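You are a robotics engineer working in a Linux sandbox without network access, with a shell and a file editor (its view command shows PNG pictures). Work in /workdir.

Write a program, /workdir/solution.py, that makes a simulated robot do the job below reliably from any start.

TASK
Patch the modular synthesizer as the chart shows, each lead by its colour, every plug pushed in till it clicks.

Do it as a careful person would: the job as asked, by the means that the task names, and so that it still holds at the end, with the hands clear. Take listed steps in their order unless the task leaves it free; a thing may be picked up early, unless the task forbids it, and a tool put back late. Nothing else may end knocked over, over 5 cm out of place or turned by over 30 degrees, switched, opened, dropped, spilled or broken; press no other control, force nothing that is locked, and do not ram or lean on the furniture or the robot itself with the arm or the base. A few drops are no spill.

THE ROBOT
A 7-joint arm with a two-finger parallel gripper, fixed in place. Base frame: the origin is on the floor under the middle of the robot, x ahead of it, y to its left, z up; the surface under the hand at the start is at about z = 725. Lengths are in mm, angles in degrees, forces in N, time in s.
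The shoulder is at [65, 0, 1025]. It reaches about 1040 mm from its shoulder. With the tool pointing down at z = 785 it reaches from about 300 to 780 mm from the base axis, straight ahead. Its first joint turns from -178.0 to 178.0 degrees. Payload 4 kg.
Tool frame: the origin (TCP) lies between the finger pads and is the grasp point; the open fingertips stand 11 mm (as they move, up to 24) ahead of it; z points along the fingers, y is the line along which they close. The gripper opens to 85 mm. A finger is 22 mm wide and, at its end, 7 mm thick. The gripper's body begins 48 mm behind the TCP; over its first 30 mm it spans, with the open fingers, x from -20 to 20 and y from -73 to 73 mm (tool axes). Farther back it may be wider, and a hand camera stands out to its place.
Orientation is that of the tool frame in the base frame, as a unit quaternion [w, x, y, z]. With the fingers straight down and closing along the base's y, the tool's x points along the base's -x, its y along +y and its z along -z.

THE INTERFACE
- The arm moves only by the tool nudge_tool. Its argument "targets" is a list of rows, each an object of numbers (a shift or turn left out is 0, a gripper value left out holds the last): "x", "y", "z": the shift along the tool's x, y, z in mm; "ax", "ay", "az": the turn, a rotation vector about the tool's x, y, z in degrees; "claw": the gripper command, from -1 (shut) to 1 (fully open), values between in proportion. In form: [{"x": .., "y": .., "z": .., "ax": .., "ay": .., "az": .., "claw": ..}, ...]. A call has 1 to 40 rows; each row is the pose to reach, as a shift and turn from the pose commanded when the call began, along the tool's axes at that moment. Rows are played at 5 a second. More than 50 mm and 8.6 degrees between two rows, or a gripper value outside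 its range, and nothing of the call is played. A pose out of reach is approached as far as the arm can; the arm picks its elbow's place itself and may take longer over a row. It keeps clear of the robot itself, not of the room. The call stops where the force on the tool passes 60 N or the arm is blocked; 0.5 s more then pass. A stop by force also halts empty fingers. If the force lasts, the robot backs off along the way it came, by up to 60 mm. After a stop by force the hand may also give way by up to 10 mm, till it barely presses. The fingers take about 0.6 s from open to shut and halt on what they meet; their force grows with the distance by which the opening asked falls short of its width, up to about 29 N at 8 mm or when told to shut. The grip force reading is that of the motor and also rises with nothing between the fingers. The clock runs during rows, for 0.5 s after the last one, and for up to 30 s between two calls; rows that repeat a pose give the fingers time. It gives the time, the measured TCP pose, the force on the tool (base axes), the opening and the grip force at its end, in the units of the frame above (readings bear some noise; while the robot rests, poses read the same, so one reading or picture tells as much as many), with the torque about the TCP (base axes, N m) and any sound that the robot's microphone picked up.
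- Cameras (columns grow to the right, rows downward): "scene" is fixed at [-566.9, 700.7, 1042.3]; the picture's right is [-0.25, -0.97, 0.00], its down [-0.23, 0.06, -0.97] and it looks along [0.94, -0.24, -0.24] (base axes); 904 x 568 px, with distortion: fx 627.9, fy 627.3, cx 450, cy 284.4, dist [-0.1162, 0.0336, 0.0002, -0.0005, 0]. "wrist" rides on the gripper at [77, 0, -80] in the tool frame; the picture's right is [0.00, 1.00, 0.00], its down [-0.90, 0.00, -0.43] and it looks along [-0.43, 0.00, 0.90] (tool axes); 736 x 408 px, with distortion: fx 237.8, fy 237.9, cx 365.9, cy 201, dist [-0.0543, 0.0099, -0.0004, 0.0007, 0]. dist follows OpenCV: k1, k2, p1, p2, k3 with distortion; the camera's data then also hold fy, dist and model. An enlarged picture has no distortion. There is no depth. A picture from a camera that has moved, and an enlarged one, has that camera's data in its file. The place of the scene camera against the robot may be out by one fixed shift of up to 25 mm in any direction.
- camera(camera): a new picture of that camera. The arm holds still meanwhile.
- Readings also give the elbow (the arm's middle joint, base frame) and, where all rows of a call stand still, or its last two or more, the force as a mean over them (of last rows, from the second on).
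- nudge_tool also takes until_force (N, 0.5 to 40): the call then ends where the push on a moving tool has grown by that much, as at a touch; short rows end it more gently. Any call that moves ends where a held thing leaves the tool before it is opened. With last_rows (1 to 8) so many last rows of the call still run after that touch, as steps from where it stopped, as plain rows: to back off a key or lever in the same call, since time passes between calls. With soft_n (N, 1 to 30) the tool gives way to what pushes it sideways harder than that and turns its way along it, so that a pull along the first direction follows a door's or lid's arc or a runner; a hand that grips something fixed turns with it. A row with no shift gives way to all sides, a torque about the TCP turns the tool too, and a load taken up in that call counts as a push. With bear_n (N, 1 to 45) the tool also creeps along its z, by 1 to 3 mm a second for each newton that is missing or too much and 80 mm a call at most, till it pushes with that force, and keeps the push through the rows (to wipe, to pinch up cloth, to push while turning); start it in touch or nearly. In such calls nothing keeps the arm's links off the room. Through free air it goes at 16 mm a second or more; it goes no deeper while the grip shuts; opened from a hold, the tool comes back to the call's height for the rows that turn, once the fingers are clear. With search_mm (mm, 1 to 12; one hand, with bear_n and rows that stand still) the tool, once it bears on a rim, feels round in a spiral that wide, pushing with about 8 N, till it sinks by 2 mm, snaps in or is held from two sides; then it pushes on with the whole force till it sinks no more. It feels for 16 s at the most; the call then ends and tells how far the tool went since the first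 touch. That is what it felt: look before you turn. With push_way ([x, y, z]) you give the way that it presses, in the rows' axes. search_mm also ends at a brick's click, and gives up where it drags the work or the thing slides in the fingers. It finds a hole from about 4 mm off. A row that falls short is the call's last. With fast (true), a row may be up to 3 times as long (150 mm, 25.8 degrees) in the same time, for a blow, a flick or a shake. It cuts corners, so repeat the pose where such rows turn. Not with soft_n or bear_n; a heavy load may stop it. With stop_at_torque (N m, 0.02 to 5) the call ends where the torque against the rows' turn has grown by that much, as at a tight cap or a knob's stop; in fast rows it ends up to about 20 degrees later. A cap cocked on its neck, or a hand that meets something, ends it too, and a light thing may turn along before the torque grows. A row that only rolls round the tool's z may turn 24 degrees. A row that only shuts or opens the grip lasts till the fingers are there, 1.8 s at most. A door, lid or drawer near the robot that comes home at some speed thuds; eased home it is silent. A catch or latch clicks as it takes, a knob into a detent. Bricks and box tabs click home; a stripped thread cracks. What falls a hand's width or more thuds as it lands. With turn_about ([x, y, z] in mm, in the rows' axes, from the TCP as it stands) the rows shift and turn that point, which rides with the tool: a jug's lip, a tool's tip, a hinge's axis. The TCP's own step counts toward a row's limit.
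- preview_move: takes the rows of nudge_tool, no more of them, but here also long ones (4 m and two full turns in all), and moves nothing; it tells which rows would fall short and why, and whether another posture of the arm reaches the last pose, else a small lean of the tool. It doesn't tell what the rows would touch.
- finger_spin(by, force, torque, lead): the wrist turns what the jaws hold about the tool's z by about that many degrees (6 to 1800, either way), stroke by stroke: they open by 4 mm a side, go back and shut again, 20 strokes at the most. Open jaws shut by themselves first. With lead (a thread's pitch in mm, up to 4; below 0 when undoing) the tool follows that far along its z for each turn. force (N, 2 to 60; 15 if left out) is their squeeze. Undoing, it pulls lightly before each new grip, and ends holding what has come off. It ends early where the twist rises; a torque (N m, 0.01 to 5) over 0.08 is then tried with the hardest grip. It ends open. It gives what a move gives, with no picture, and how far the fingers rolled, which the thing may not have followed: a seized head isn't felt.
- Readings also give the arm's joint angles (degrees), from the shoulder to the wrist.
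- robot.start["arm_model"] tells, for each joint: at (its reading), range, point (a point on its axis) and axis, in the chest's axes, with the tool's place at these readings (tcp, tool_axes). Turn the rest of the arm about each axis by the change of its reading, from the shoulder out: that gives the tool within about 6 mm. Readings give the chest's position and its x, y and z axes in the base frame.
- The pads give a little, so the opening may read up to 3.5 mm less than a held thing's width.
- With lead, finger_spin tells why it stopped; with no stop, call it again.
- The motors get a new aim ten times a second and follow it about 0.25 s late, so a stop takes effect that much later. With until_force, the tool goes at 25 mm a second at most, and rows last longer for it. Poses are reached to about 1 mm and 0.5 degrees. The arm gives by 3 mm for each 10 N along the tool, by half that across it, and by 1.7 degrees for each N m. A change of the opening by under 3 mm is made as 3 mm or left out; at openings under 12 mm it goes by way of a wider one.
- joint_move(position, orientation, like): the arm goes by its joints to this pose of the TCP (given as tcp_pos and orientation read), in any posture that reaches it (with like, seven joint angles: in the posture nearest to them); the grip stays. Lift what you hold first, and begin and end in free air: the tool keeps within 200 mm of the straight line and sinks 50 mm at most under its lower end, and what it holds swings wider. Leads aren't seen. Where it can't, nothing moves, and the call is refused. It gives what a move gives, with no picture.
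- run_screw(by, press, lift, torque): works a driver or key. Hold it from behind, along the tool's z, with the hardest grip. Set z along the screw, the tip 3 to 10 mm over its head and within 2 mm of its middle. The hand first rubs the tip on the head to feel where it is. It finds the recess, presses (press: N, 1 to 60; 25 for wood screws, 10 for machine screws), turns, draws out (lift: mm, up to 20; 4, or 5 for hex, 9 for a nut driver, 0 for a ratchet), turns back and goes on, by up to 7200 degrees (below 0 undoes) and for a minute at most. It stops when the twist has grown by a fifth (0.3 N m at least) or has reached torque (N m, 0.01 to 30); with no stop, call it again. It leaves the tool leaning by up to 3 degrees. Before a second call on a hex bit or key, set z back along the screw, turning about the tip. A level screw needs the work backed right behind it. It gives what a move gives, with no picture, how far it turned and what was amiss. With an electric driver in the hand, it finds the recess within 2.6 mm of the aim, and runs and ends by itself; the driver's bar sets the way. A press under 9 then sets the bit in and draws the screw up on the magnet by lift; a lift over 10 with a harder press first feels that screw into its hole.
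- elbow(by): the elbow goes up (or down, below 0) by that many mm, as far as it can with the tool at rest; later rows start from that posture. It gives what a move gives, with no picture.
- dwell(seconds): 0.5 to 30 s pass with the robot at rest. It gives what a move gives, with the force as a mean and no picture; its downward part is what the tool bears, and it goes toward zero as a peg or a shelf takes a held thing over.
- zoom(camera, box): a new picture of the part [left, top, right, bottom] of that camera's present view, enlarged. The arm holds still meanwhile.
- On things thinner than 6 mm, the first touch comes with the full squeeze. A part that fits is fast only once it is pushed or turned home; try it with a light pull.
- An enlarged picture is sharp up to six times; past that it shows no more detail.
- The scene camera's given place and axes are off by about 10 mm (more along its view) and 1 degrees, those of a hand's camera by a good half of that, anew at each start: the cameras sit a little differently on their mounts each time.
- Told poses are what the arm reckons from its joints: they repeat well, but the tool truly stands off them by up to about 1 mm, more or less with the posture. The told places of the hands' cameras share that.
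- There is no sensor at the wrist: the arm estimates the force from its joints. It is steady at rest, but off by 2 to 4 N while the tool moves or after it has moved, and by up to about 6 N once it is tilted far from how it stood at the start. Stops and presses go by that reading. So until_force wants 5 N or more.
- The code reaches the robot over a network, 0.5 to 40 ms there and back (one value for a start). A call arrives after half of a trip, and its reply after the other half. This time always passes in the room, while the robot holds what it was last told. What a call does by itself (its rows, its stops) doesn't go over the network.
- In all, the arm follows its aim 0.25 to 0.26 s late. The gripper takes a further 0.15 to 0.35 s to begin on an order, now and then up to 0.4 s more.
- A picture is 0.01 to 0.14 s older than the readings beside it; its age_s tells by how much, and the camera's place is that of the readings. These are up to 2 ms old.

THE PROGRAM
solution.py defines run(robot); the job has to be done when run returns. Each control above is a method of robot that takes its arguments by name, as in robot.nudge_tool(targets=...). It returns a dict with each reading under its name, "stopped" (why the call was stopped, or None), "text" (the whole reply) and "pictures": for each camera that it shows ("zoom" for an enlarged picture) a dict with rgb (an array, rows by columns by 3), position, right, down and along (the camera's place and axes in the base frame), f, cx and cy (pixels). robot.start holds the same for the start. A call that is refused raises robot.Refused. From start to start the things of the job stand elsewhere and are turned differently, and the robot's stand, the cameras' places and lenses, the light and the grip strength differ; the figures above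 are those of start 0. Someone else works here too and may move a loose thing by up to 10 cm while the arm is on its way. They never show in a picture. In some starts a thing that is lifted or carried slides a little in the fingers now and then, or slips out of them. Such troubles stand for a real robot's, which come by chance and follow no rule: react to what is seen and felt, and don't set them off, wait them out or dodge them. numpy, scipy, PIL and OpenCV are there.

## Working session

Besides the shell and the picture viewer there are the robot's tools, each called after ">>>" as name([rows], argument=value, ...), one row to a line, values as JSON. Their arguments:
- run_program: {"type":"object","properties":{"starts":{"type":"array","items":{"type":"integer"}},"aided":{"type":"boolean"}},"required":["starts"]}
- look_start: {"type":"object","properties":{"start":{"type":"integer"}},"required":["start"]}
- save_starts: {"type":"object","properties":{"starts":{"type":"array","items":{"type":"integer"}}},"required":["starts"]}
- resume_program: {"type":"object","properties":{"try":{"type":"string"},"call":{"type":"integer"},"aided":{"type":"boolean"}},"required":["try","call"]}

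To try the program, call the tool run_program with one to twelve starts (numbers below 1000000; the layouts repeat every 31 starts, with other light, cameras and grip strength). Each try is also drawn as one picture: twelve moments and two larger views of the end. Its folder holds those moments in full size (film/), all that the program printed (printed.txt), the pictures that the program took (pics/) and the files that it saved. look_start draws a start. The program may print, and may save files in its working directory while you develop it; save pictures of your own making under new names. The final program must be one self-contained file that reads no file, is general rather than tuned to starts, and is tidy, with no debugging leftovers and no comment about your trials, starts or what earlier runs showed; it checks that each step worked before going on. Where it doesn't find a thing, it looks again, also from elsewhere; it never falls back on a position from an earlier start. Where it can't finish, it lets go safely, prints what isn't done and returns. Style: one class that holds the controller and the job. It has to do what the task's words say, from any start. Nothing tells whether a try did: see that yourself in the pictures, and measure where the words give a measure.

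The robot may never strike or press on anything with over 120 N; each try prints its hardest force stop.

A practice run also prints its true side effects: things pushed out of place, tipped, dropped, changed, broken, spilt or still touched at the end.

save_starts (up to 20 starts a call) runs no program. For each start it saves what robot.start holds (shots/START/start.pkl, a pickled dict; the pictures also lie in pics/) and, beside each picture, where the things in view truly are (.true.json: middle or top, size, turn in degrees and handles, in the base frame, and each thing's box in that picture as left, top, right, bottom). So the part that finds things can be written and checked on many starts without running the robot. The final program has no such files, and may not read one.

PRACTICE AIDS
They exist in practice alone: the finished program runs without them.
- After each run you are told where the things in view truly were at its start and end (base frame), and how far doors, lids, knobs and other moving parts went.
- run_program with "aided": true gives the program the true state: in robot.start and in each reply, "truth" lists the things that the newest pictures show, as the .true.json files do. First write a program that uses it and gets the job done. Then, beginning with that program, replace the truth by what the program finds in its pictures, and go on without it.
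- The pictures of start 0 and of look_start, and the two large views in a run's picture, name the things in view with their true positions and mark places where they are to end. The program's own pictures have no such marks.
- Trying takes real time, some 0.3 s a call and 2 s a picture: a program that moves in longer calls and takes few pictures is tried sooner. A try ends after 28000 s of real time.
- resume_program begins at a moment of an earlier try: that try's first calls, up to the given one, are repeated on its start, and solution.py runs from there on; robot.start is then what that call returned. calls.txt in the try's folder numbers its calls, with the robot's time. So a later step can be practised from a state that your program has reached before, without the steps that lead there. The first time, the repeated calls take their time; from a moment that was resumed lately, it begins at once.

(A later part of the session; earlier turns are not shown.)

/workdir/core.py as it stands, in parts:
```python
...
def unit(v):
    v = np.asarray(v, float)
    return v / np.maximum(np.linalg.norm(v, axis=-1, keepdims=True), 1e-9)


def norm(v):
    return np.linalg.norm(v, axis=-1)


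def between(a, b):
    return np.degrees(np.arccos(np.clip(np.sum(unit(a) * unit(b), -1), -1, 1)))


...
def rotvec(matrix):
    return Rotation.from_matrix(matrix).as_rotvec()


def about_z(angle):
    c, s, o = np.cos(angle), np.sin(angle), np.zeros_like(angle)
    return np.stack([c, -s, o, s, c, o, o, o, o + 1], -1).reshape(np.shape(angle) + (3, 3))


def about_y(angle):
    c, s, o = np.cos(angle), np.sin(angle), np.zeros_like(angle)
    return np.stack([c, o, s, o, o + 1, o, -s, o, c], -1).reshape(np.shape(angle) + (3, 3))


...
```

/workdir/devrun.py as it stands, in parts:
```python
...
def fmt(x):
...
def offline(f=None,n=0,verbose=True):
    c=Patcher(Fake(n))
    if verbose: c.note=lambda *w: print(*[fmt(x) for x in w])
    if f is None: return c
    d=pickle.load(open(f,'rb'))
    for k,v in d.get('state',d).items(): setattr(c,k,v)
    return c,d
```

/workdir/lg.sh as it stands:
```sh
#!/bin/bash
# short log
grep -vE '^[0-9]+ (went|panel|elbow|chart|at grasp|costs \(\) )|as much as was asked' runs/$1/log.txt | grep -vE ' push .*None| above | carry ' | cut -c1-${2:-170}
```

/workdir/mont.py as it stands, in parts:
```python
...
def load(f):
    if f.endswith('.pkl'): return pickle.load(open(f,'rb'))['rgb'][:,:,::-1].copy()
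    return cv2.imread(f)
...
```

View /workdir/start0/pics/000_scene.png

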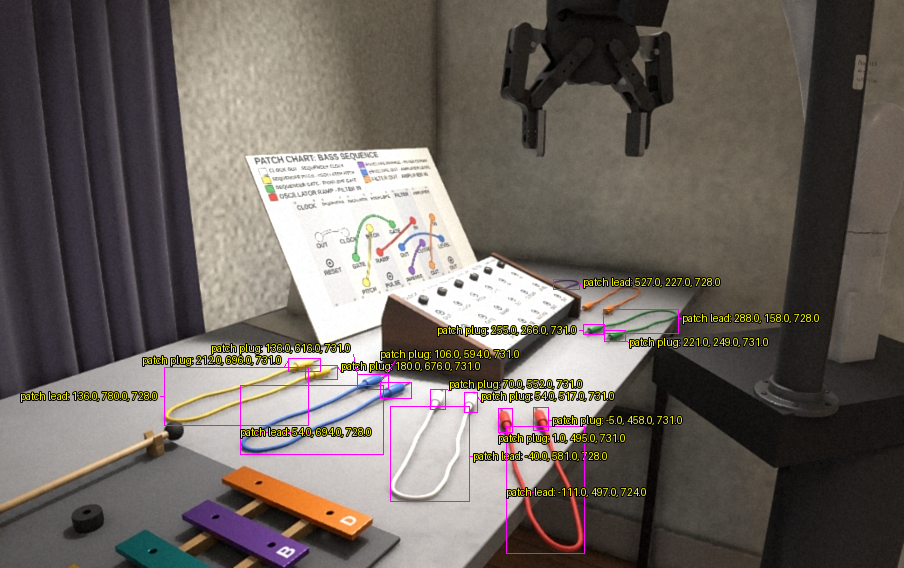

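```bash
cd /workdir; cat > t4.py <<'E'
from devrun import *
import collections,re
c=offline(n=0)
P=pickle.load(open('previews.pkl','rb'))
def fk(q):
    q=np.radians(q); R=np.eye(3); p=c.shoulder.copy(); ax=[]; pt=[]
    for i,(kind,l) in enumerate((('z',0),('y',0),('-z',c.links[0]),('y',0),('-z',c.links[1]),('y',0),('-z',c.links[2]))):
        a={'z':R[:,2],'y':R[:,1],'-z':-R[:,2]}[kind]; ax.append(a); pt.append(p)
        R=R@(about_y(q[i]) if kind=='y' else about_z(q[i] if kind=='z' else -q[i])); p=p+l*R[:,2]
    ax,pt=np.array(ax),np.array(pt)
    return p,R@c.flange,np.vstack([np.cross(ax,p-pt).T,ax.T*300]),pt
print(c.joint_range.T, P[0][0])
for q0,rows,rep in P:
    t=rep['text']; m=re.search(r'\(row (\d+): ([^;]*);',t)
    bad=int(m.group(1))-1 if m else None
    q=q0.copy(); out=[]
    for k,(p,r) in enumerate(rows):
        for _ in range(3):
            a,b,J,pt=fk(q); e=np.r_[p-a,300*rotvec(r@b.T)]
            q=q+np.degrees(J.T@np.linalg.solve(J@J.T+25*np.eye(6),e))
        a,b,J,pt=fk(q); out.append((q.copy(),pt[3],pt[5],a))
    if m and 'body' in m.group(2): print(fmt(out[bad][0]),'el',fmt(out[bad][1]),'wr',fmt(out[bad][2]),'tcp',fmt(out[bad][3]))
E
python t4.py | head -40; python -c "
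import pickle
s=pickle.load(open('/workdir/shots/0/start.pkl','rb')); print([k for k in s]); print(s['text'][:1500])"
```

```text
[[-175. -126. -175.    2. -175. -117. -175.]
 [ 175.  126.  175.  145.  175.  117.  175.]] [ 94.1  25.3 -18.9  80.8   8.3  75.1  66.5]
[60 -6 -7 139 10 62 153] el [37.1 -40.1 1443.1] wr [131.5 172.0 1231.1] tcp [151.2 85.2 934.5]
[63 -23 24 145 12 56 113] el [-12.1 -144.6 1413.4] wr [165.7 46.8 1238.4] tcp [171.0 43.9 928.8]
[95 -1 -17 124 11 66 49] el [61.1 -10.9 1445.5] wr [-37.3 233.6 1274.1] tcp [31.2 211.7 972.8]
[71 -26 51 132 4 70 191] el [0.1 -177.6 1401.6] wr [245.6 -22.5 1281.1] tcp [193.0 49.1 984.4]
[126 6 -30 117 30 48 15] el [32.7 37.7 1443.1] wr [-212.8 137.7 1274.1] tcp [-233.4 256.5 988.8]
[87 -4 -18 126 9 56 77] el [58.5 -32.6 1444.4] wr [-5.5 225.7 1277.0] tcp [36.5 248.0 970.9]
[95 34 -40 121 12 53 117] el [38.1 232.5 1374.9] wr [-142.5 296.9 1125.7] tcp [-115.6 179.0 840.6]
[86 5 -24 140 20 15 97] el [63.0 38.1 1443.9] wr [-5.7 207.8 1188.3] tcp [-26.3 318.6 899.8]
[76 6 -30 138 -35 28 104] el [69.9 39.6 1443.7] wr [5.7 217.0 1192.1] tcp [-106.4 255.8 906.1]
[118 10 -22 132 65 45 47] el [27.0 62.5 1439.7] wr [-133.4 177.0 1194.7] tcp [-64.8 357.8 952.8]
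[88 -0 -15 117 6 85 63] el [60.0 -2.7 1445.7] wr [-0.4 271.5 1304.3] tcp [53.1 168.8 1017.0]
[121 7 -18 130 70 29 20] el [33.5 44.3 1442.5] wr [-135.4 180.0 1214.7] tcp [-160.2 377.9 977.7]
[73 -12 -10 125 -12 61 119] el [33.9 -83.7 1436.4] wr [76.4 202.1 1312.3] tcp [38.6 243.1 1007.6]
[79 -8 -24 125 -26 46 124] el [49.9 -55.0 1441.9] wr [-5.0 216.0 1292.3] tcp [-107.7 290.0 1009.6]
[48 -10 23 130 -9 85 124] el [11.9 -53.1 1439.5] wr [252.1 70.8 1278.9] tcp [101.2 76.6 1008.5]
[77 -7 -17 124 -4 62 107] el [49.5 -47.3 1442.9] wr [34.4 231.8 1298.8] tcp [26.7 237.3 989.2]
[124 8 -20 131 57 37 13] el [28.7 47.2 1441.8] wr [-146.4 162.5 1207.5] tcp [-134.3 331.1 948.0]
[97 -1 -18 127 22 65 53] el [61.2 -8.9 1445.6] wr [-45.7 223.8 1263.2] tcp [68.1 229.5 975.2]
[132 14 -9 125 49 55 -44] el [-8.6 76.3 1433.0] wr [-174.2 197.8 1194.9] tcp [-53.4 332.1 943.3]
[88 -7 -16 127 8 50 69] el [58.2 -49.6 1442.7] wr [-2.6 215.9 1285.6] tcp [25.9 280.0 984.0]
[65 -1 -9 143 28 67 124] el [57.6 -5.4 1445.6] wr [111.8 179.7 1197.3] tcp [206.8 22.5 947.9]
[92 -6 -13 124 25 64 45] el [61.8 -42.5 1443.5] wr [-5.8 226.7 1295.9] tcp [112.6 261.7 1011.9]
[59 1 1 140 1 65 102] el [65.8 9.3 1445.5] wr [170.5 176.9 1201.0] tcp [100.8 59.5 923.0]
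[78 -26 0 143 17 56 136] el [22.9 -178.1 1404.3] wr [81.6 95.3 1260.6] tcp [161.2 120.8 962.4]
[86 -47 15 141 14 60 127] el [39.8 -305.4 1313.6] wr [111.4 -0.8 1283.5] tcp [153.2 121.5 1002.1]
[102 10 -8 135 41 52 21] el [44.6 74.8 1438.7] wr [-20.9 241.1 1180.0] tcp [138.5 250.2 914.6]
[81 -11 -11 132 -6 56 76] el [47.0 -81.0 1437.6] wr [43.6 189.6 1277.6] tcp [26.2 206.5 968.8]
[43 -2 30 143 -5 57 167] el [50.2 -9.2 1445.5] wr [242.5 38.8 1201.4] tcp [143.5 45.7 908.0]
[115 5 -12 124 43 50 -9] el [43.9 35.5 1443.9] wr [-103.1 228.7 1244.0] tcp [-4.3 357.7 980.4]
[104 3 -15 125 40 34 30] el [54.7 21.2 1445.1] wr [-68.6 235.9 1251.4] tcp [-35.5 394.1 987.1]
[94 -4 -19 122 11 59 58] el [62.2 -30.8 1444.5] wr [-40.6 227.3 1297.3] tcp [6.2 265.1 993.5]
[95 2 -19 124 13 66 57] el [59.0 12.3 1445.5] wr [-45.9 244.9 1261.8] tcp [32.7 214.6 963.7]
[69 -15 3 141 -6 61 88] el [21.3 -98.7 1432.1] wr [123.1 134.3 1247.1] tcp [78.8 111.2 941.5]
[101 0 -17 131 42 43 45] el [59.9 0.8 1445.7] wr [-49.5 212.0 1240.1] tcp [43.7 336.6 972.3]
[80 -5 -17 125 -1 59 92] el [54.0 -35.6 1444.1] wr [25.7 234.9 1286.5] tcp [26.0 238.3 976.8]
[76 1 -20 121 -1 70 107] el [62.4 9.2 1445.6] wr [35.0 274.5 1279.0] tcp [36.2 212.7 975.6]
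[71 2 -18 128 -1 62 116] el [64.7 13.4 1445.4] wr [66.2 255.4 1244.6] tcp [57.2 191.5 941.7]
[66 -29 22 139 -4 67 108] el [-21.6 -187.0 1392.9] wr [161.7 41.3 1278.2] tcp [110.1 96.1 977.8]
['stopped', 'text', 't', 'tcp_pos', 'orientation', 'wrist_force', 'ft_torque', 'opening', 'finger_force', 'joint angles', 'elbow', 'chest position', 'chest axes', 'pictures', 'arm_model']
t: 0.0
tcp_pos: [-74.5, 454.7, 1017.0]
orientation: [0.0, 0.001, 1.0, 0.0]
wrist_force: [0.0, 0.0, 0.0]
ft_torque: [0.0, 0.0, 0.0]
opening: 85.3
finger_force: 0.1
joint angles: [94.1, 25.3, -18.9, 80.8, 8.3, 75.2, 66.5]
elbow: [53.0, 178.1, 1405.9]
chest position: [0.1, 0.0, 1024.9]
chest axes: [[1.0, -0.0002, 0.0], [0.0002, 1.0, 0.0], [0.0, 0.0, 1.0]]
```

```bash
cd /workdir; cat >> t4.py <<'E'
ok=[];bad_=[]
for q0,rows,rep in P:
    t=rep['text']; m=re.search(r'\(row (\d+): ([^;]*);',t)
    bad=int(m.group(1))-1 if m else len(rows)
    q=q0.copy()
    for k,(p,r) in enumerate(rows[:bad+1]):
        for _ in range(3):
            a,b,J,pt=fk(q); e=np.r_[p-a,300*rotvec(r@b.T)]
            q=q+np.degrees(J.T@np.linalg.solve(J@J.T+25*np.eye(6),e))
        a,b,J,pt=fk(q); s=np.linspace(0,1,8)[:,None]
        pts=np.vstack([pt[1]+s*(pt[3]-pt[1]),pt[3]+s*(pt[5]-pt[3]),pt[5]+s*(a-pt[5])])
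        if k<bad: ok.append(pts)
        elif 'body' in m.group(2): bad_.append(pts)
ok,bad_=np.array(ok),np.array(bad_); print('#',ok.shape,bad_.shape)
res=[]
for name,sl in (('fore',slice(8,16)),('fore+hand',slice(8,24)),('all',slice(0,24)),('forehalf+hand',slice(12,24))):
  for mx in range(-150,150,10):
    for my in range(-100,250,10):
      for zt in (1150,1250,1350,2000):
        d=lambda X:np.hypot(np.hypot(X[:,sl,0]-mx,X[:,sl,1]-my),np.maximum(X[:,sl,2]-zt,0)).min(1)
        a,b=d(ok),d(bad_); th=np.percentile(a,0.5)
        res.append(((b<th+8).mean(),name,mx,my,zt,round(th)))
res.sort(reverse=True)
for r in res[:12]: print('#',r)
E
python t4.py | grep '#'
```

```text
# (3600, 24, 3) (41, 24, 3)
# (np.float64(1.0), 'all', 80, -10, 1250, 17)
# (np.float64(1.0), 'all', 80, -10, 1150, 17)
# (np.float64(1.0), 'all', 80, -20, 1250, 21)
# (np.float64(1.0), 'all', 80, -20, 1150, 21)
# (np.float64(1.0), 'all', 70, 0, 2000, 5)
# (np.float64(1.0), 'all', 70, 0, 1350, 6)
# (np.float64(1.0), 'all', 70, 0, 1250, 6)
# (np.float64(1.0), 'all', 70, 0, 1150, 6)
# (np.float64(1.0), 'all', 70, -10, 2000, 8)
# (np.float64(1.0), 'all', 70, -10, 1350, 11)
# (np.float64(1.0), 'all', 70, -10, 1250, 11)
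# (np.float64(1.0), 'all', 70, -10, 1150, 11)
```

```bash
cd /workdir; sed -i "s/('all',slice(0,24)),//; s/res.append(((b<th+8).mean()/res.append(((b<th+8).mean()-(a<th+8).mean()/" t4.py; python t4.py | grep '#'
```

```text
# (3600, 24, 3) (41, 24, 3)
# (np.float64(0.5935907859078591), 'fore+hand', -30, 10, 2000, 75)
# (np.float64(0.5935907859078591), 'fore', -30, 10, 2000, 75)
# (np.float64(0.5905352303523035), 'fore+hand', -20, 10, 2000, 67)
# (np.float64(0.5905352303523035), 'fore', -20, 10, 2000, 67)
# (np.float64(0.5595325203252032), 'fore+hand', -50, 20, 2000, 93)
# (np.float64(0.5595325203252032), 'fore', -50, 20, 2000, 93)
# (np.float64(0.5567005420054201), 'fore+hand', -10, 10, 2000, 59)
# (np.float64(0.5567005420054201), 'fore', -10, 10, 2000, 59)
# (np.float64(0.5525880758807588), 'fore+hand', -30, 20, 2000, 76)
# (np.float64(0.5525880758807588), 'fore', -30, 20, 2000, 76)
# (np.float64(0.5520325203252032), 'fore+hand', -40, 10, 2000, 83)
# (np.float64(0.5520325203252032), 'fore', -40, 10, 2000, 83)
```

```bash
cd /workdir; ls runs | tail -12; ls runs/012_start0/d | grep -E 'scene|survey' | grep jpg | tr '\n' ' '; cat mont.py; python -c "import mujoco" 2>&1 | tail -1; which gcc g++ cc
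```

```text
010_start2
011_start12
011_start19
011_start2
012_start0
012_start12
012_start16
012_start19
012_start2
012_start20
013_start12
014_start0
0033_survey_white.jpg 0060_scene.jpg 0063_survey_white.jpg 0090_scene.jpg 0094_survey_white.jpg 0121_scene.jpg 0125_survey_yellow.jpg 0144_scene.jpg 0148_survey_yellow.jpg 0153_survey_yellow.jpg 0158_survey_yellow.jpg 0163_survey_yellow.jpg 0166_survey_yellow.jpg 0169_survey_yellow.jpg 0172_survey_yellow.jpg 0176_survey_yellow.jpg 0204_scene.jpg 0207_survey_yellow.jpg 0231_scene.jpg 0234_survey_orange.jpg 0242_survey_orange.jpg 0254_scene.jpg 0258_survey_orange.jpg 0266_survey_orange.jpg 0274_survey_orange.jpg 0280_survey_orange.jpg 0288_survey_orange.jpg 0296_survey_orange.jpg 0318_scene.jpg 0321_survey_orange.jpg 0329_survey_orange.jpg 0335_scene.jpg 0338_survey_orange.jpg 0352_scene.jpg 0356_survey_orange.jpg 0384_scene.jpg 0387_survey_purple.jpg 0415_scene.jpg 0419_survey_purple.jpg 0443_scene.jpg import sys, pickle, cv2, numpy as np
def load(f):
    if f.endswith('.pkl'): return pickle.load(open(f,'rb'))['rgb'][:,:,::-1].copy()
    return cv2.imread(f)
out,cols,w=sys.argv[1],int(sys.argv[2]),int(sys.argv[3])
ims=[]
for f in sys.argv[4:]:
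    im=load(f); h=int(w*410/736)
    s=min(w/im.shape[1],h/im.shape[0]); im=cv2.resize(im,None,fx=s,fy=s,interpolation=cv2.INTER_AREA if s<1 else cv2.INTER_CUBIC)
    c=np.zeros((h,w,3),np.uint8); c[:im.shape[0],:im.shape[1]]=im[:h,:w]
    cv2.putText(c,f.split('/')[-1][:-4],(5,15),0,.5,(0,255,255),1); ims.append(c)
while len(ims)%cols: ims.append(ims[0]*0)
cv2.imwrite(out,np.vstack([np.hstack(ims[i:i+cols]) for i in range(0,len(ims),cols)]))which: no gcc in (/usr/local/sbin:/usr/local/bin:/usr/sbin:/usr/bin:/sbin:/bin)
which: no g++ in (/usr/local/sbin:/usr/local/bin:/usr/sbin:/usr/bin:/sbin:/bin)
which: no cc in (/usr/local/sbin:/usr/local/bin:/usr/sbin:/usr/bin:/sbin:/bin)
```

```bash
cd /workdir; python mont.py m.jpg 4 480 $(ls runs/012_start0/d/*scene.jpg | head -12)
```

```text
(no output)
```

View /workdir/m.jpg

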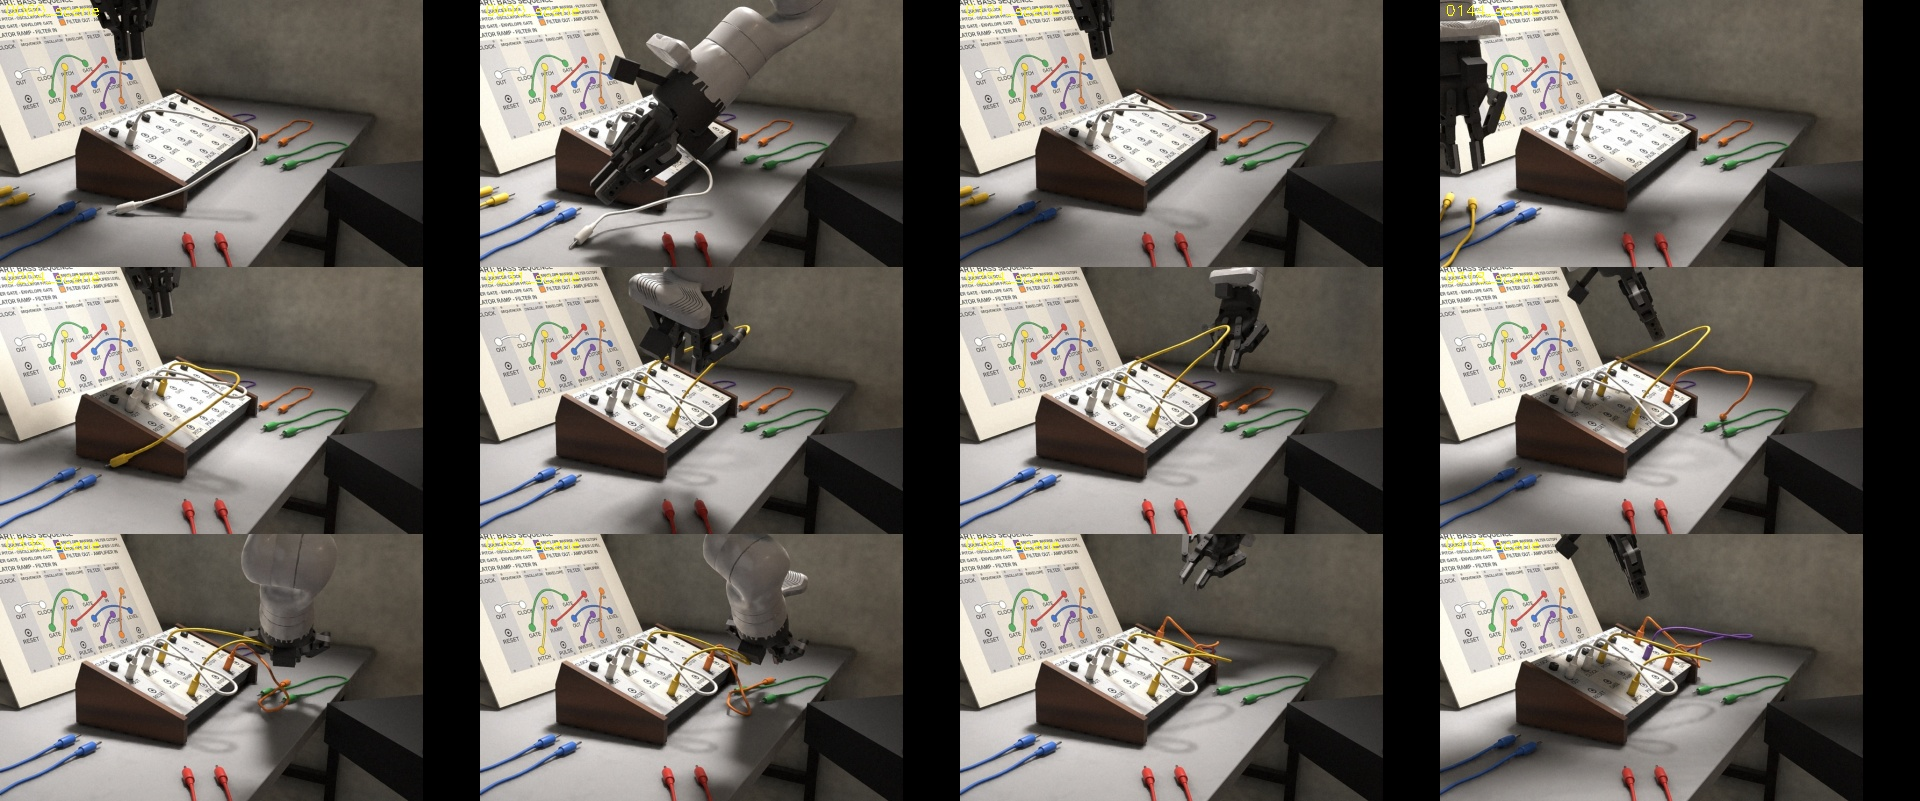

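```bash
cd /workdir; cat runs/012_*/log.txt | grep ' preview' | sed -E 's/.*\(row [0-9]+: ([^;]*);.*/\1/' | sort | uniq -c | sort -rn; for s in 0 2 12 19 20; do echo $s $(grep -c UNWIND runs/012_start$s/log.txt) $(grep -c 'NO PLAN' runs/012_start$s/log.txt) $(grep -c 'TURN ROUND' runs/012_start$s/log.txt) $(grep -c ' plan ' runs/012_start$s/log.txt) $(grep -c ' went ' runs/012_start$s/log.txt) $(grep -c ' elbow ' runs/012_start$s/log.txt); done; grep -h ' elbow ' runs/012_start{0,2}/log.txt | head -14; grep -h 'move ended' runs/012_*/log.txt | grep -v 'as much as' | cut -c1-200 | head
```

```text
     20 the arm would meet the robot's body
      3 joint 7 at its end (1 is at the shoulder)
      2 joint 6, 7 at its end (1 is at the shoulder)
      1 joint 6 at its end (1 is at the shoulder)
0 0 0 1 12 46 12
2 0 8 5 10 59 10
12 0 0 2 12 36 8
19 0 14 3 9 77 4
20 1 8 7 7 57 5
39 elbow [63 56 -33 59 8 86 -17] [70 53 -14 59 -6 86 -8] 1.90 0.75
91 elbow [51 75 -72 127 137 71 -104] [81 46 -19 128 160 40 -158] 2.90 0.89
96 elbow [66 37 -50 89 39 60 -48] [78 31 -28 89 23 54 -36] 2.60 1.04
122 elbow [52 49 -45 66 30 88 -36] [71 42 -1 67 1 82 -16] 2.30 0.71
145 elbow [69 75 -36 26 20 89 112] [73 73 -11 26 -3 88 118] 1.70 0.81
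189 elbow [120 87 60 37 -3 82 -102] [113 82 28 36 29 84 -114] 2.20 1.09
255 elbow [-20 61 -49 95 7 61 105] [2 49 -10 96 -26 66 136] 2.20 0.74
353 elbow [116 58 36 119 21 46 -156] [104 53 20 118 36 52 -172] 1.50 1.46
358 elbow [133 40 111 127 -35 64 -18] [133 40 111 127 -35 64 -18] 1.80 1.61
362 elbow [51 41 54 103 -37 83 59] [34 33 25 102 -25 73 43] 2.10 1.35
402 elbow [33 62 41 92 102 -91 -24] [20 56 17 91 115 -74 -30] 1.70 0.98
416 elbow [46 50 -50 78 45 97 -17] [64 42 -14 78 25 85 -1] 2.10 1.74
49 elbow [73 73 38 68 0 94 -137] [65 70 20 68 12 95 -148] 1.60 0.98
90 elbow [138 -72 132 130 -15 23 137] [151 -61 152 129 -50 36 172] 2.50 1.67
81    move ended stopped in row 18: the arm was blocked (arm near the robot's body); the commanded pose is  111.13 [0.2 -2.4 -0.9] [97 30 -16 112 74 61 -16]
253    move ended stopped in row 15: the arm was blocked (upper arm on something outside); the commanded pos 39.54 [1.7 0.6 2.7] [-20 61 -49 95 7 61 105]
58    move ended None 15.35 [-9.4 8.2 18.4] [-69 49 -22 102 -59 31 -24]
297    move ended None 15.65 [-7.5 7.1 23.7] [-30 54 28 63 -23 79 6]
326    move ended None 15.40 [1.00 -0.40 1.10] [-16 21 34 92 -13 59 3]
101    move ended None 195.95 [-3.6 0.3 1.1] [160 10 93 135 29 38 -24]
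80    move ended None 37.51 [0.3 0.8 -1.7] [64 75 1 2 -10 110 -31]
83    move ended None 137.28 [-0.20 -0.20 -1.00] [64 74 6 1 -15 112 -32]
```

```bash
cd /workdir; python - <<'E' 
src=open('t4.py').read().split('res=[]')[0].replace("if m and 'body' in m.group(2): print","if 0: print")
exec(src)
def d(X,sl,mx,my,zt): return np.hypot(np.hypot(X[:,sl,0]-mx,X[:,sl,1]-my),np.maximum(X[:,sl,2]-zt,0)).min(1)
hand=slice(16,24)
for zt in (1025,):
    a,b=d(ok,hand,60,0,zt),d(bad_,hand,60,0,zt); print(np.percentile(a,[0,.2,1,3]),np.sort(b).round())
rest=bad_[d(bad_,hand,60,0,1025)>175]; print(len(rest))
res=[]
for mx in range(-200,150,10):
    for my in range(-100,250,10):
      for zt in (1100,1200,1300,1400,2000):
        a,b=d(ok,slice(8,24),mx,my,zt),d(rest,slice(8,24),mx,my,zt); th=np.percentile(b,85)
        res.append(((a<th).mean().round(3),mx,my,zt,round(th),round(b.std())))
res.sort()
for r in res[:10]: print(r)
E
```

```text
[[-175. -126. -175.    2. -175. -117. -175.]
 [ 175.  126.  175.  145.  175.  117.  175.]] [ 94.1  25.3 -18.9  80.8   8.3  75.1  66.5]
# (3600, 24, 3) (41, 24, 3)
[ 93.97158183 111.77226759 136.72338569 166.83326359] [ 72.  87.  95. 105. 113. 118. 125. 132. 137. 140. 142. 154. 169. 192.
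 206. 213. 214. 214. 216. 229. 239. 239. 240. 246. 247. 251. 258. 261.
 263. 267. 269. 292. 304. 305. 312. 320. 326. 326. 341. 361. 369.]
28
(np.float64(0.016), -30, 150, 1200, 105, 21)
(np.float64(0.016), -30, 160, 1200, 101, 23)
(np.float64(0.017), -40, 150, 1200, 111, 20)
(np.float64(0.018), -80, 110, 1100, 170, 24)
(np.float64(0.018), -80, 120, 1100, 166, 24)
(np.float64(0.018), -60, 150, 1100, 136, 24)
(np.float64(0.018), -60, 160, 1100, 129, 25)
(np.float64(0.018), -50, 150, 1200, 116, 20)
(np.float64(0.018), -40, 170, 1200, 101, 24)
(np.float64(0.019), -90, 110, 1100, 177, 26)
```

```bash
cd /workdir; python - <<'E' 
src=open('t4.py').read().split('print(c.joint_range')[0]
exec(src)
import glob
def droop(q):
    _,_,_,pt=fk(q); line=unit(pt[5]-c.shoulder); o=pt[3]-c.shoulder; o=o-line*(o@line)
    return norm(o)*np.hypot(*line[:2])-o[2], between(o,UP-line*line[2])
for f in glob.glob('runs/012_*/log.txt'):
    for l in open(f):
        if l.split()[1]=='elbow':
            A=[np.array(x.split(),float) for x in re.findall(r'\[([^\]]*)\]',l)]
            print('%.0f/%.0f>%.0f/%.0f'%(droop(A[0])+droop(A[1])),end='  ')
E
grep -h 'INSERTED\|FAILED\|NOT ENT' runs/012_start{0,2,12,19,20}/log.txt | cut -c1-60 | tr '\n' ';'; ./lg.sh 012_start19 150 | sed -n 1,60p
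```

```text
39/36>11/19  96/47>28/25  53/35>6/12  32/32>0/3  18/34>17/33  275/86>9/14  129/60>6/12  137/56>8/13  150/67>84/49  88/57>0/3  23/60>8/34  63/52>4/12  45/34>2/8  21/40>0/4  25/30>8/17  23/36>22/35  0/1>0/1  14/39>9/32  34/33>0/0  69/43>5/12  19/33>11/25  26/38>4/14  72/40>1/5  85/45>0/3  56/46>11/20  55/40>8/15  28/37>4/14  20/28>3/11  188/67>9/14  31/30>8/15  32/34>0/1  14/35>1/11  57/60>13/28  65/41>2/8  40/30>11/16  98/56>98/56  45/34>8/14  47/35>8/14  45/38>3/10  78/46>4/11  21/27>7/15  58 INSERTED white (0 0) [67 48 -6 75 -4 63 -30] 71.80;81 NOT ENTERED 11.90;119 INSERTED white (1 0) [51 56 -42 74 34 74 -38] 157.80;202 INSERTED yellow (2 0) [57 47 -6 79 -4 66 -20] 247.30;229 INSERTED yellow (1 2) [97 51 -6 95 45 65 -2] 277.20;316 INSERTED orange (4 2) [78 51 20 87 1 69 12] 357.20;382 INSERTED orange (5 0) [19 45 2 108 -61 55 -2] 448.40;413 INSERTED purple (4 1) [44 58 -47 85 51 85 -22] 488.30;441 INSERTED purple (3 2) [54 45 -21 95 24 60 -20] 523.00;59 INSERTED white (0 0) [2 38 -15 100 2 51 -27] 73.00;272 INSERTED orange (4 2) [45 58 79 122 -53 60 78] 318.10;316 INSERTED orange (5 0) [-83 75 -72 96 -152 -63 117] 378.0;343 INSERTED purple (4 1) [34 43 22 113 27 48 13] 419.10;71 FAILED white (0 0) [-58 42 -14 104 -55 26 -37] 89.00;139 NOT ENTERED 12.00;217 NOT ENTERED 12.00;250 INSERTED yellow (1 2) [-58 47 -9 94 -27 49 -24] 279.50;302 FAILED yellow (2 0) [-30 54 28 62 -23 80 6] 347.20;351 INSERTED yellow (2 0) [-30 55 20 63 -12 75 7] 392.10;401 INSERTED orange (4 2) [10 56 41 123 74 18 -5] 443.70;450 INSERTED orange (5 0) [-97 55 -13 112 -91 50 4] 504.50;477 INSERTED purple (4 1) [-36 61 18 56 -2 87 16] 541.50;67 FAILED white (0 0) [-43 54 -10 58 3 78 -12] 80.50;169 INSERTED yellow (1 2) [-48 47 -1 80 -8 63 -6] 185.30;406 INSERTED orange (4 2) [-31 50 9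 91 37 50 26] 408.00;434 INSERTED orange (5 0) [-112 66 -45 95 -42 25 -42] 444.10;484 INSERTED purple (4 1) [-26 60 34 67 -2 68 45] 511.50;510 INSERTED purple (3 2) [-34 50 22 81 -7 58 33] 542.90;79 INSERTED white (0 0) [64 72 -1 22 -8 94 -29] 93.10;289 INSERTED yellow (1 2) [44 56 -11 75 -26 57 -36] 290.50;361 INSERTED orange (4 2) [92 56 32 86 14 50 36] 370.10;426 INSERTED orange (5 0) [21 49 -12 88 -42 42 -36] 456.70;472 INSERTED purple (4 1) [71 61 22 55 -0 79 22] 520.80;14    preview 9 would fall short: row 9 (row 9: joint 6, 7 at its end (1 is at the shoulder); short by 1.0 mm and 12.0 degrees; another posture of the
33 ===== white ((0 0) (1 0)) 40.50
38 in sight white (0.65 0.59 0.38 0.38 0.35) ((0.74 True [-224.1 -46.0 5.9] [0.99 0.11 0.00]) (0.73 True [-228.5 -8.3 5.8] [0.99 0.12 0.00]))
38 costs (70.81 64.01) (0.00 0.00)
39 plan 64.01 30 [8 80 18 52 31 86 -133] (0 0) 80.00 53.81 [-39 56 0 58 -5 76 -7]
42 hover [0.86 0.74] 0.86 [-229.1 -8.3 6.1] [0.99 0.12 0.00] [13 77 28 50 22 90 -126]
45 shut 12.00 27.40
47 held 0.69 tip [7.5 -0.1 46.1] angle 29.78 -0.52 was [7.7 0.0 46.2] 29.90
51 held 0.73 tip [7.4 0.1 46.0] angle 29.77 -0.04 was [7.5 -0.1 46.1] 29.78
52 touch [-0.5 -0.9 -5.4] [-1.1 1.2 -1.7] None
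61 on shoulder 2.80
65 on shoulder 2.80
67 FAILED white (0 0) [-43 54 -10 58 3 78 -12] 80.50
69 ===== white ((0 0) (1 0)) 82.50
77 in sight white (0.56 0.40 0.40 0.37 0.37) ((0.56 False [-175.8 -68.4 10.1] [-0.95 0.30 0.11]))
77 costs (176.25) (0.26)
80 confirm [0.66 0.56] [-175.9 -68.8 9.6] [-0.94 0.12 -0.31]
81 plan 85.52 40 [-53 48 -0 124 76 -37 36] (0 0) 190.00 1.38 [-11 52 0 93 63 55 18]
83 hover [0.71 0.66 0.56] 0.60 [-175.7 -69.2 8.8] [-0.95 0.12 -0.28] [-40 40 21 129 85 -50 26]
84 ===== white ((0 0) (1 0)) 92.20
92 in sight white (0.54 0.39 0.36 0.35 0.35) ((0.67 False [-176.0 -68.9 9.5] [-0.97 0.14 0.20]))
92 costs (155.00) (0.05)
95 confirm [0.52 0.68] [-175.9 -68.8 8.6] [-0.95 0.13 -0.29]
96 plan 107.04 45 [-50 46 0 127 66 -35 42] (0 0) 190.00 2.11 [-9 55 0 90 63 61 16]
98 hover [0.72 0.53 0.67] 0.60 [-175.7 -69.0 8.6] [-0.95 0.13 -0.30] [-74 42 -31 131 61 -14 51]
102 ===== white ((0 0) (1 0)) 110.10
110 in sight white (0.59 0.39 0.37 0.37 0.36) ((0.63 True [-175.2 -68.9 6.0] [-0.99 0.14 0.00]))
110 costs (156.25) (0.06)
111 TURN ROUND 44.41 120 [-13 56 -0 84 28 61 38]
113 hover [0.47 0.59] 0.45 [-175.3 -68.7 11.5] [-0.98 0.15 0.09] [-19 52 -13 81 36 72 34]
116 shut 0.00 17.90
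119 ===== white ((0 0) (1 0)) 126.70
127 in sight white (0.60 0.41 0.41 0.37 0.33) ((0.68 False [-176.6 -68.7 9.0] [-0.97 0.12 0.22]))
127 costs (150.00) (0.00)
130 confirm [0.54 0.69] [-176.8 -68.4 9.1] [-0.95 0.11 -0.31]
131 plan 88.29 40 [-54 48 0 124 78 -38 36] (0 0) 190.00 0.71 [-11 52 0 93 63 55 18]
133 hover [0.72 0.54 0.68] 0.58 [-176.6 -69.4 8.9] [-0.95 0.11 -0.30] [-36 42 27 129 85 -55 26]
137 ===== yellow ((1 2) (2 0)) 143.00
142 in sight yellow (0.71 0.67) ((0.82 True [-210.0 161.2 5.8] [1.00 -0.09 0.00]) (0.82 True [-213.7 123.3 5.9] [1.00 -0.09 0.00]))
142 costs (150.00 129.32) (0.00 0.00)
143 plan 131.65 45 [-10 90 0 11 42 98 -130] (1 2) 30.00 27.19 [-62 57 0 76 -33 72 -12]
145 hover [0.84 0.83] 0.83 [-214.3 123.6 5.7] [1.00 -0.09 0.00] [-3 88 61 11 -17 102 -122]
148 shut 12.00 27.50
150 held 0.61 tip [12.4 -0.4 44.8] angle 44.64 -0.15 was [12.5 -0.0 44.8] 44.77
156 held 0.69 tip [12.3 -0.0 44.9] angle 44.44 0.22 was [12.4 -0.4 44.8] 44.64
158 touch [0.1 0.2 -7.3] [0.8 -0.4 4.3] None
165 on shoulder 5.20
167 push [0.6 0.8 -11.6] [0.3 0.4 13.0] snap
169 INSERTED yellow (1 2) [-48 47 -1 80 -8 63 -6] 185.30
171 ===== yellow ((2 0)) 187.00
174 in sight yellow () ()
178 in sight yellow (0.62) ((0.73 False [-169.6 -21.9 7.8] [-0.01 0.98 -0.20]))
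178 costs (250) (1)
181 confirm [0.75 0.69] [-169.7 -20.8 9.4] [-0.00 0.95 -0.30]
181 NO PLAN
185 in sight yellow (0.65 0.29) ((0.65 True [-168.8 -21.5 6.0] [-0.05 1.00 0.00]))
185 costs (250) (1)
185 NO PLAN
188 in sight yellow () ()
192 in sight yellow (0.61 0.39) ((0.77 False [-168.7 -21.7 10.2] [-0.00 0.96 -0.29]))
```

```bash
cd /workdir; awk '$1>=51 && $1<=67' runs/012_start19/log.txt | cut -c1-150; python mont.py m.jpg 3 640 runs/012_start19/d/0069_scene.jpg runs/012_start19/d/0068_scene.jpg runs/012_start19/d/0080_confirm_white.jpg runs/012_start19/d/0181_confirm_yellow.jpg runs/012_start19/d/0170_scene.jpg runs/012_start19/d/0083_hover_white.jpg 2>&1 | tail -1; ls runs/012_start19/d | grep scene.jpg | head -20 | tr '\n' ' '
```

```text
51 held 0.73 tip [7.4 0.1 46.0] angle 29.77 -0.04 was [7.5 -0.1 46.1] 29.78
51 above [-0.2 -0.1 11.8] True [-0.17 -0.80 -0.00] [0.12 -1.06 -0.57]
52    move ended stopped in row 10: the force on the tool changed by as much as was asked; the commanded po 4.19 [2.0 -0.2 -1.2] [-43 56 -11 58 4 76 -
52 touch [-0.5 -0.9 -5.4] [-1.1 1.2 -1.7] None
53 push [-0.5 -0.8 -7.8] [-0.1 -3.0 8.2] None
54 push [-0.5 -0.2 -9.1] [-0.1 -2.1 11.7] None
55 push [-0.4 0.1 -9.7] [0.6 -4.2 16.2] None
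56 push [-0.2 0.7 -12.0] [0.8 -2.6 18.6] None
57 push [-0.4 0.7 -17.3] [1.1 -0.6 16.0] None
61 on shoulder 2.80
65 on shoulder 2.80
67 FAILED white (0 0) [-43 54 -10 58 3 78 -12] 80.50
AttributeError: 'NoneType' object has no attribute 'shape'
0069_scene.jpg 0084_scene.jpg 0102_scene.jpg 0119_scene.jpg 0137_scene.jpg 0171_scene.jpg 0216_scene.jpg 0265_scene.jpg 0317_scene.jpg 0362_scene.jpg 0381_scene.jpg 0408_scene.jpg 0436_scene.jpg 0459_scene.jpg 0486_scene.jpg 0512_scene.jpg 
```

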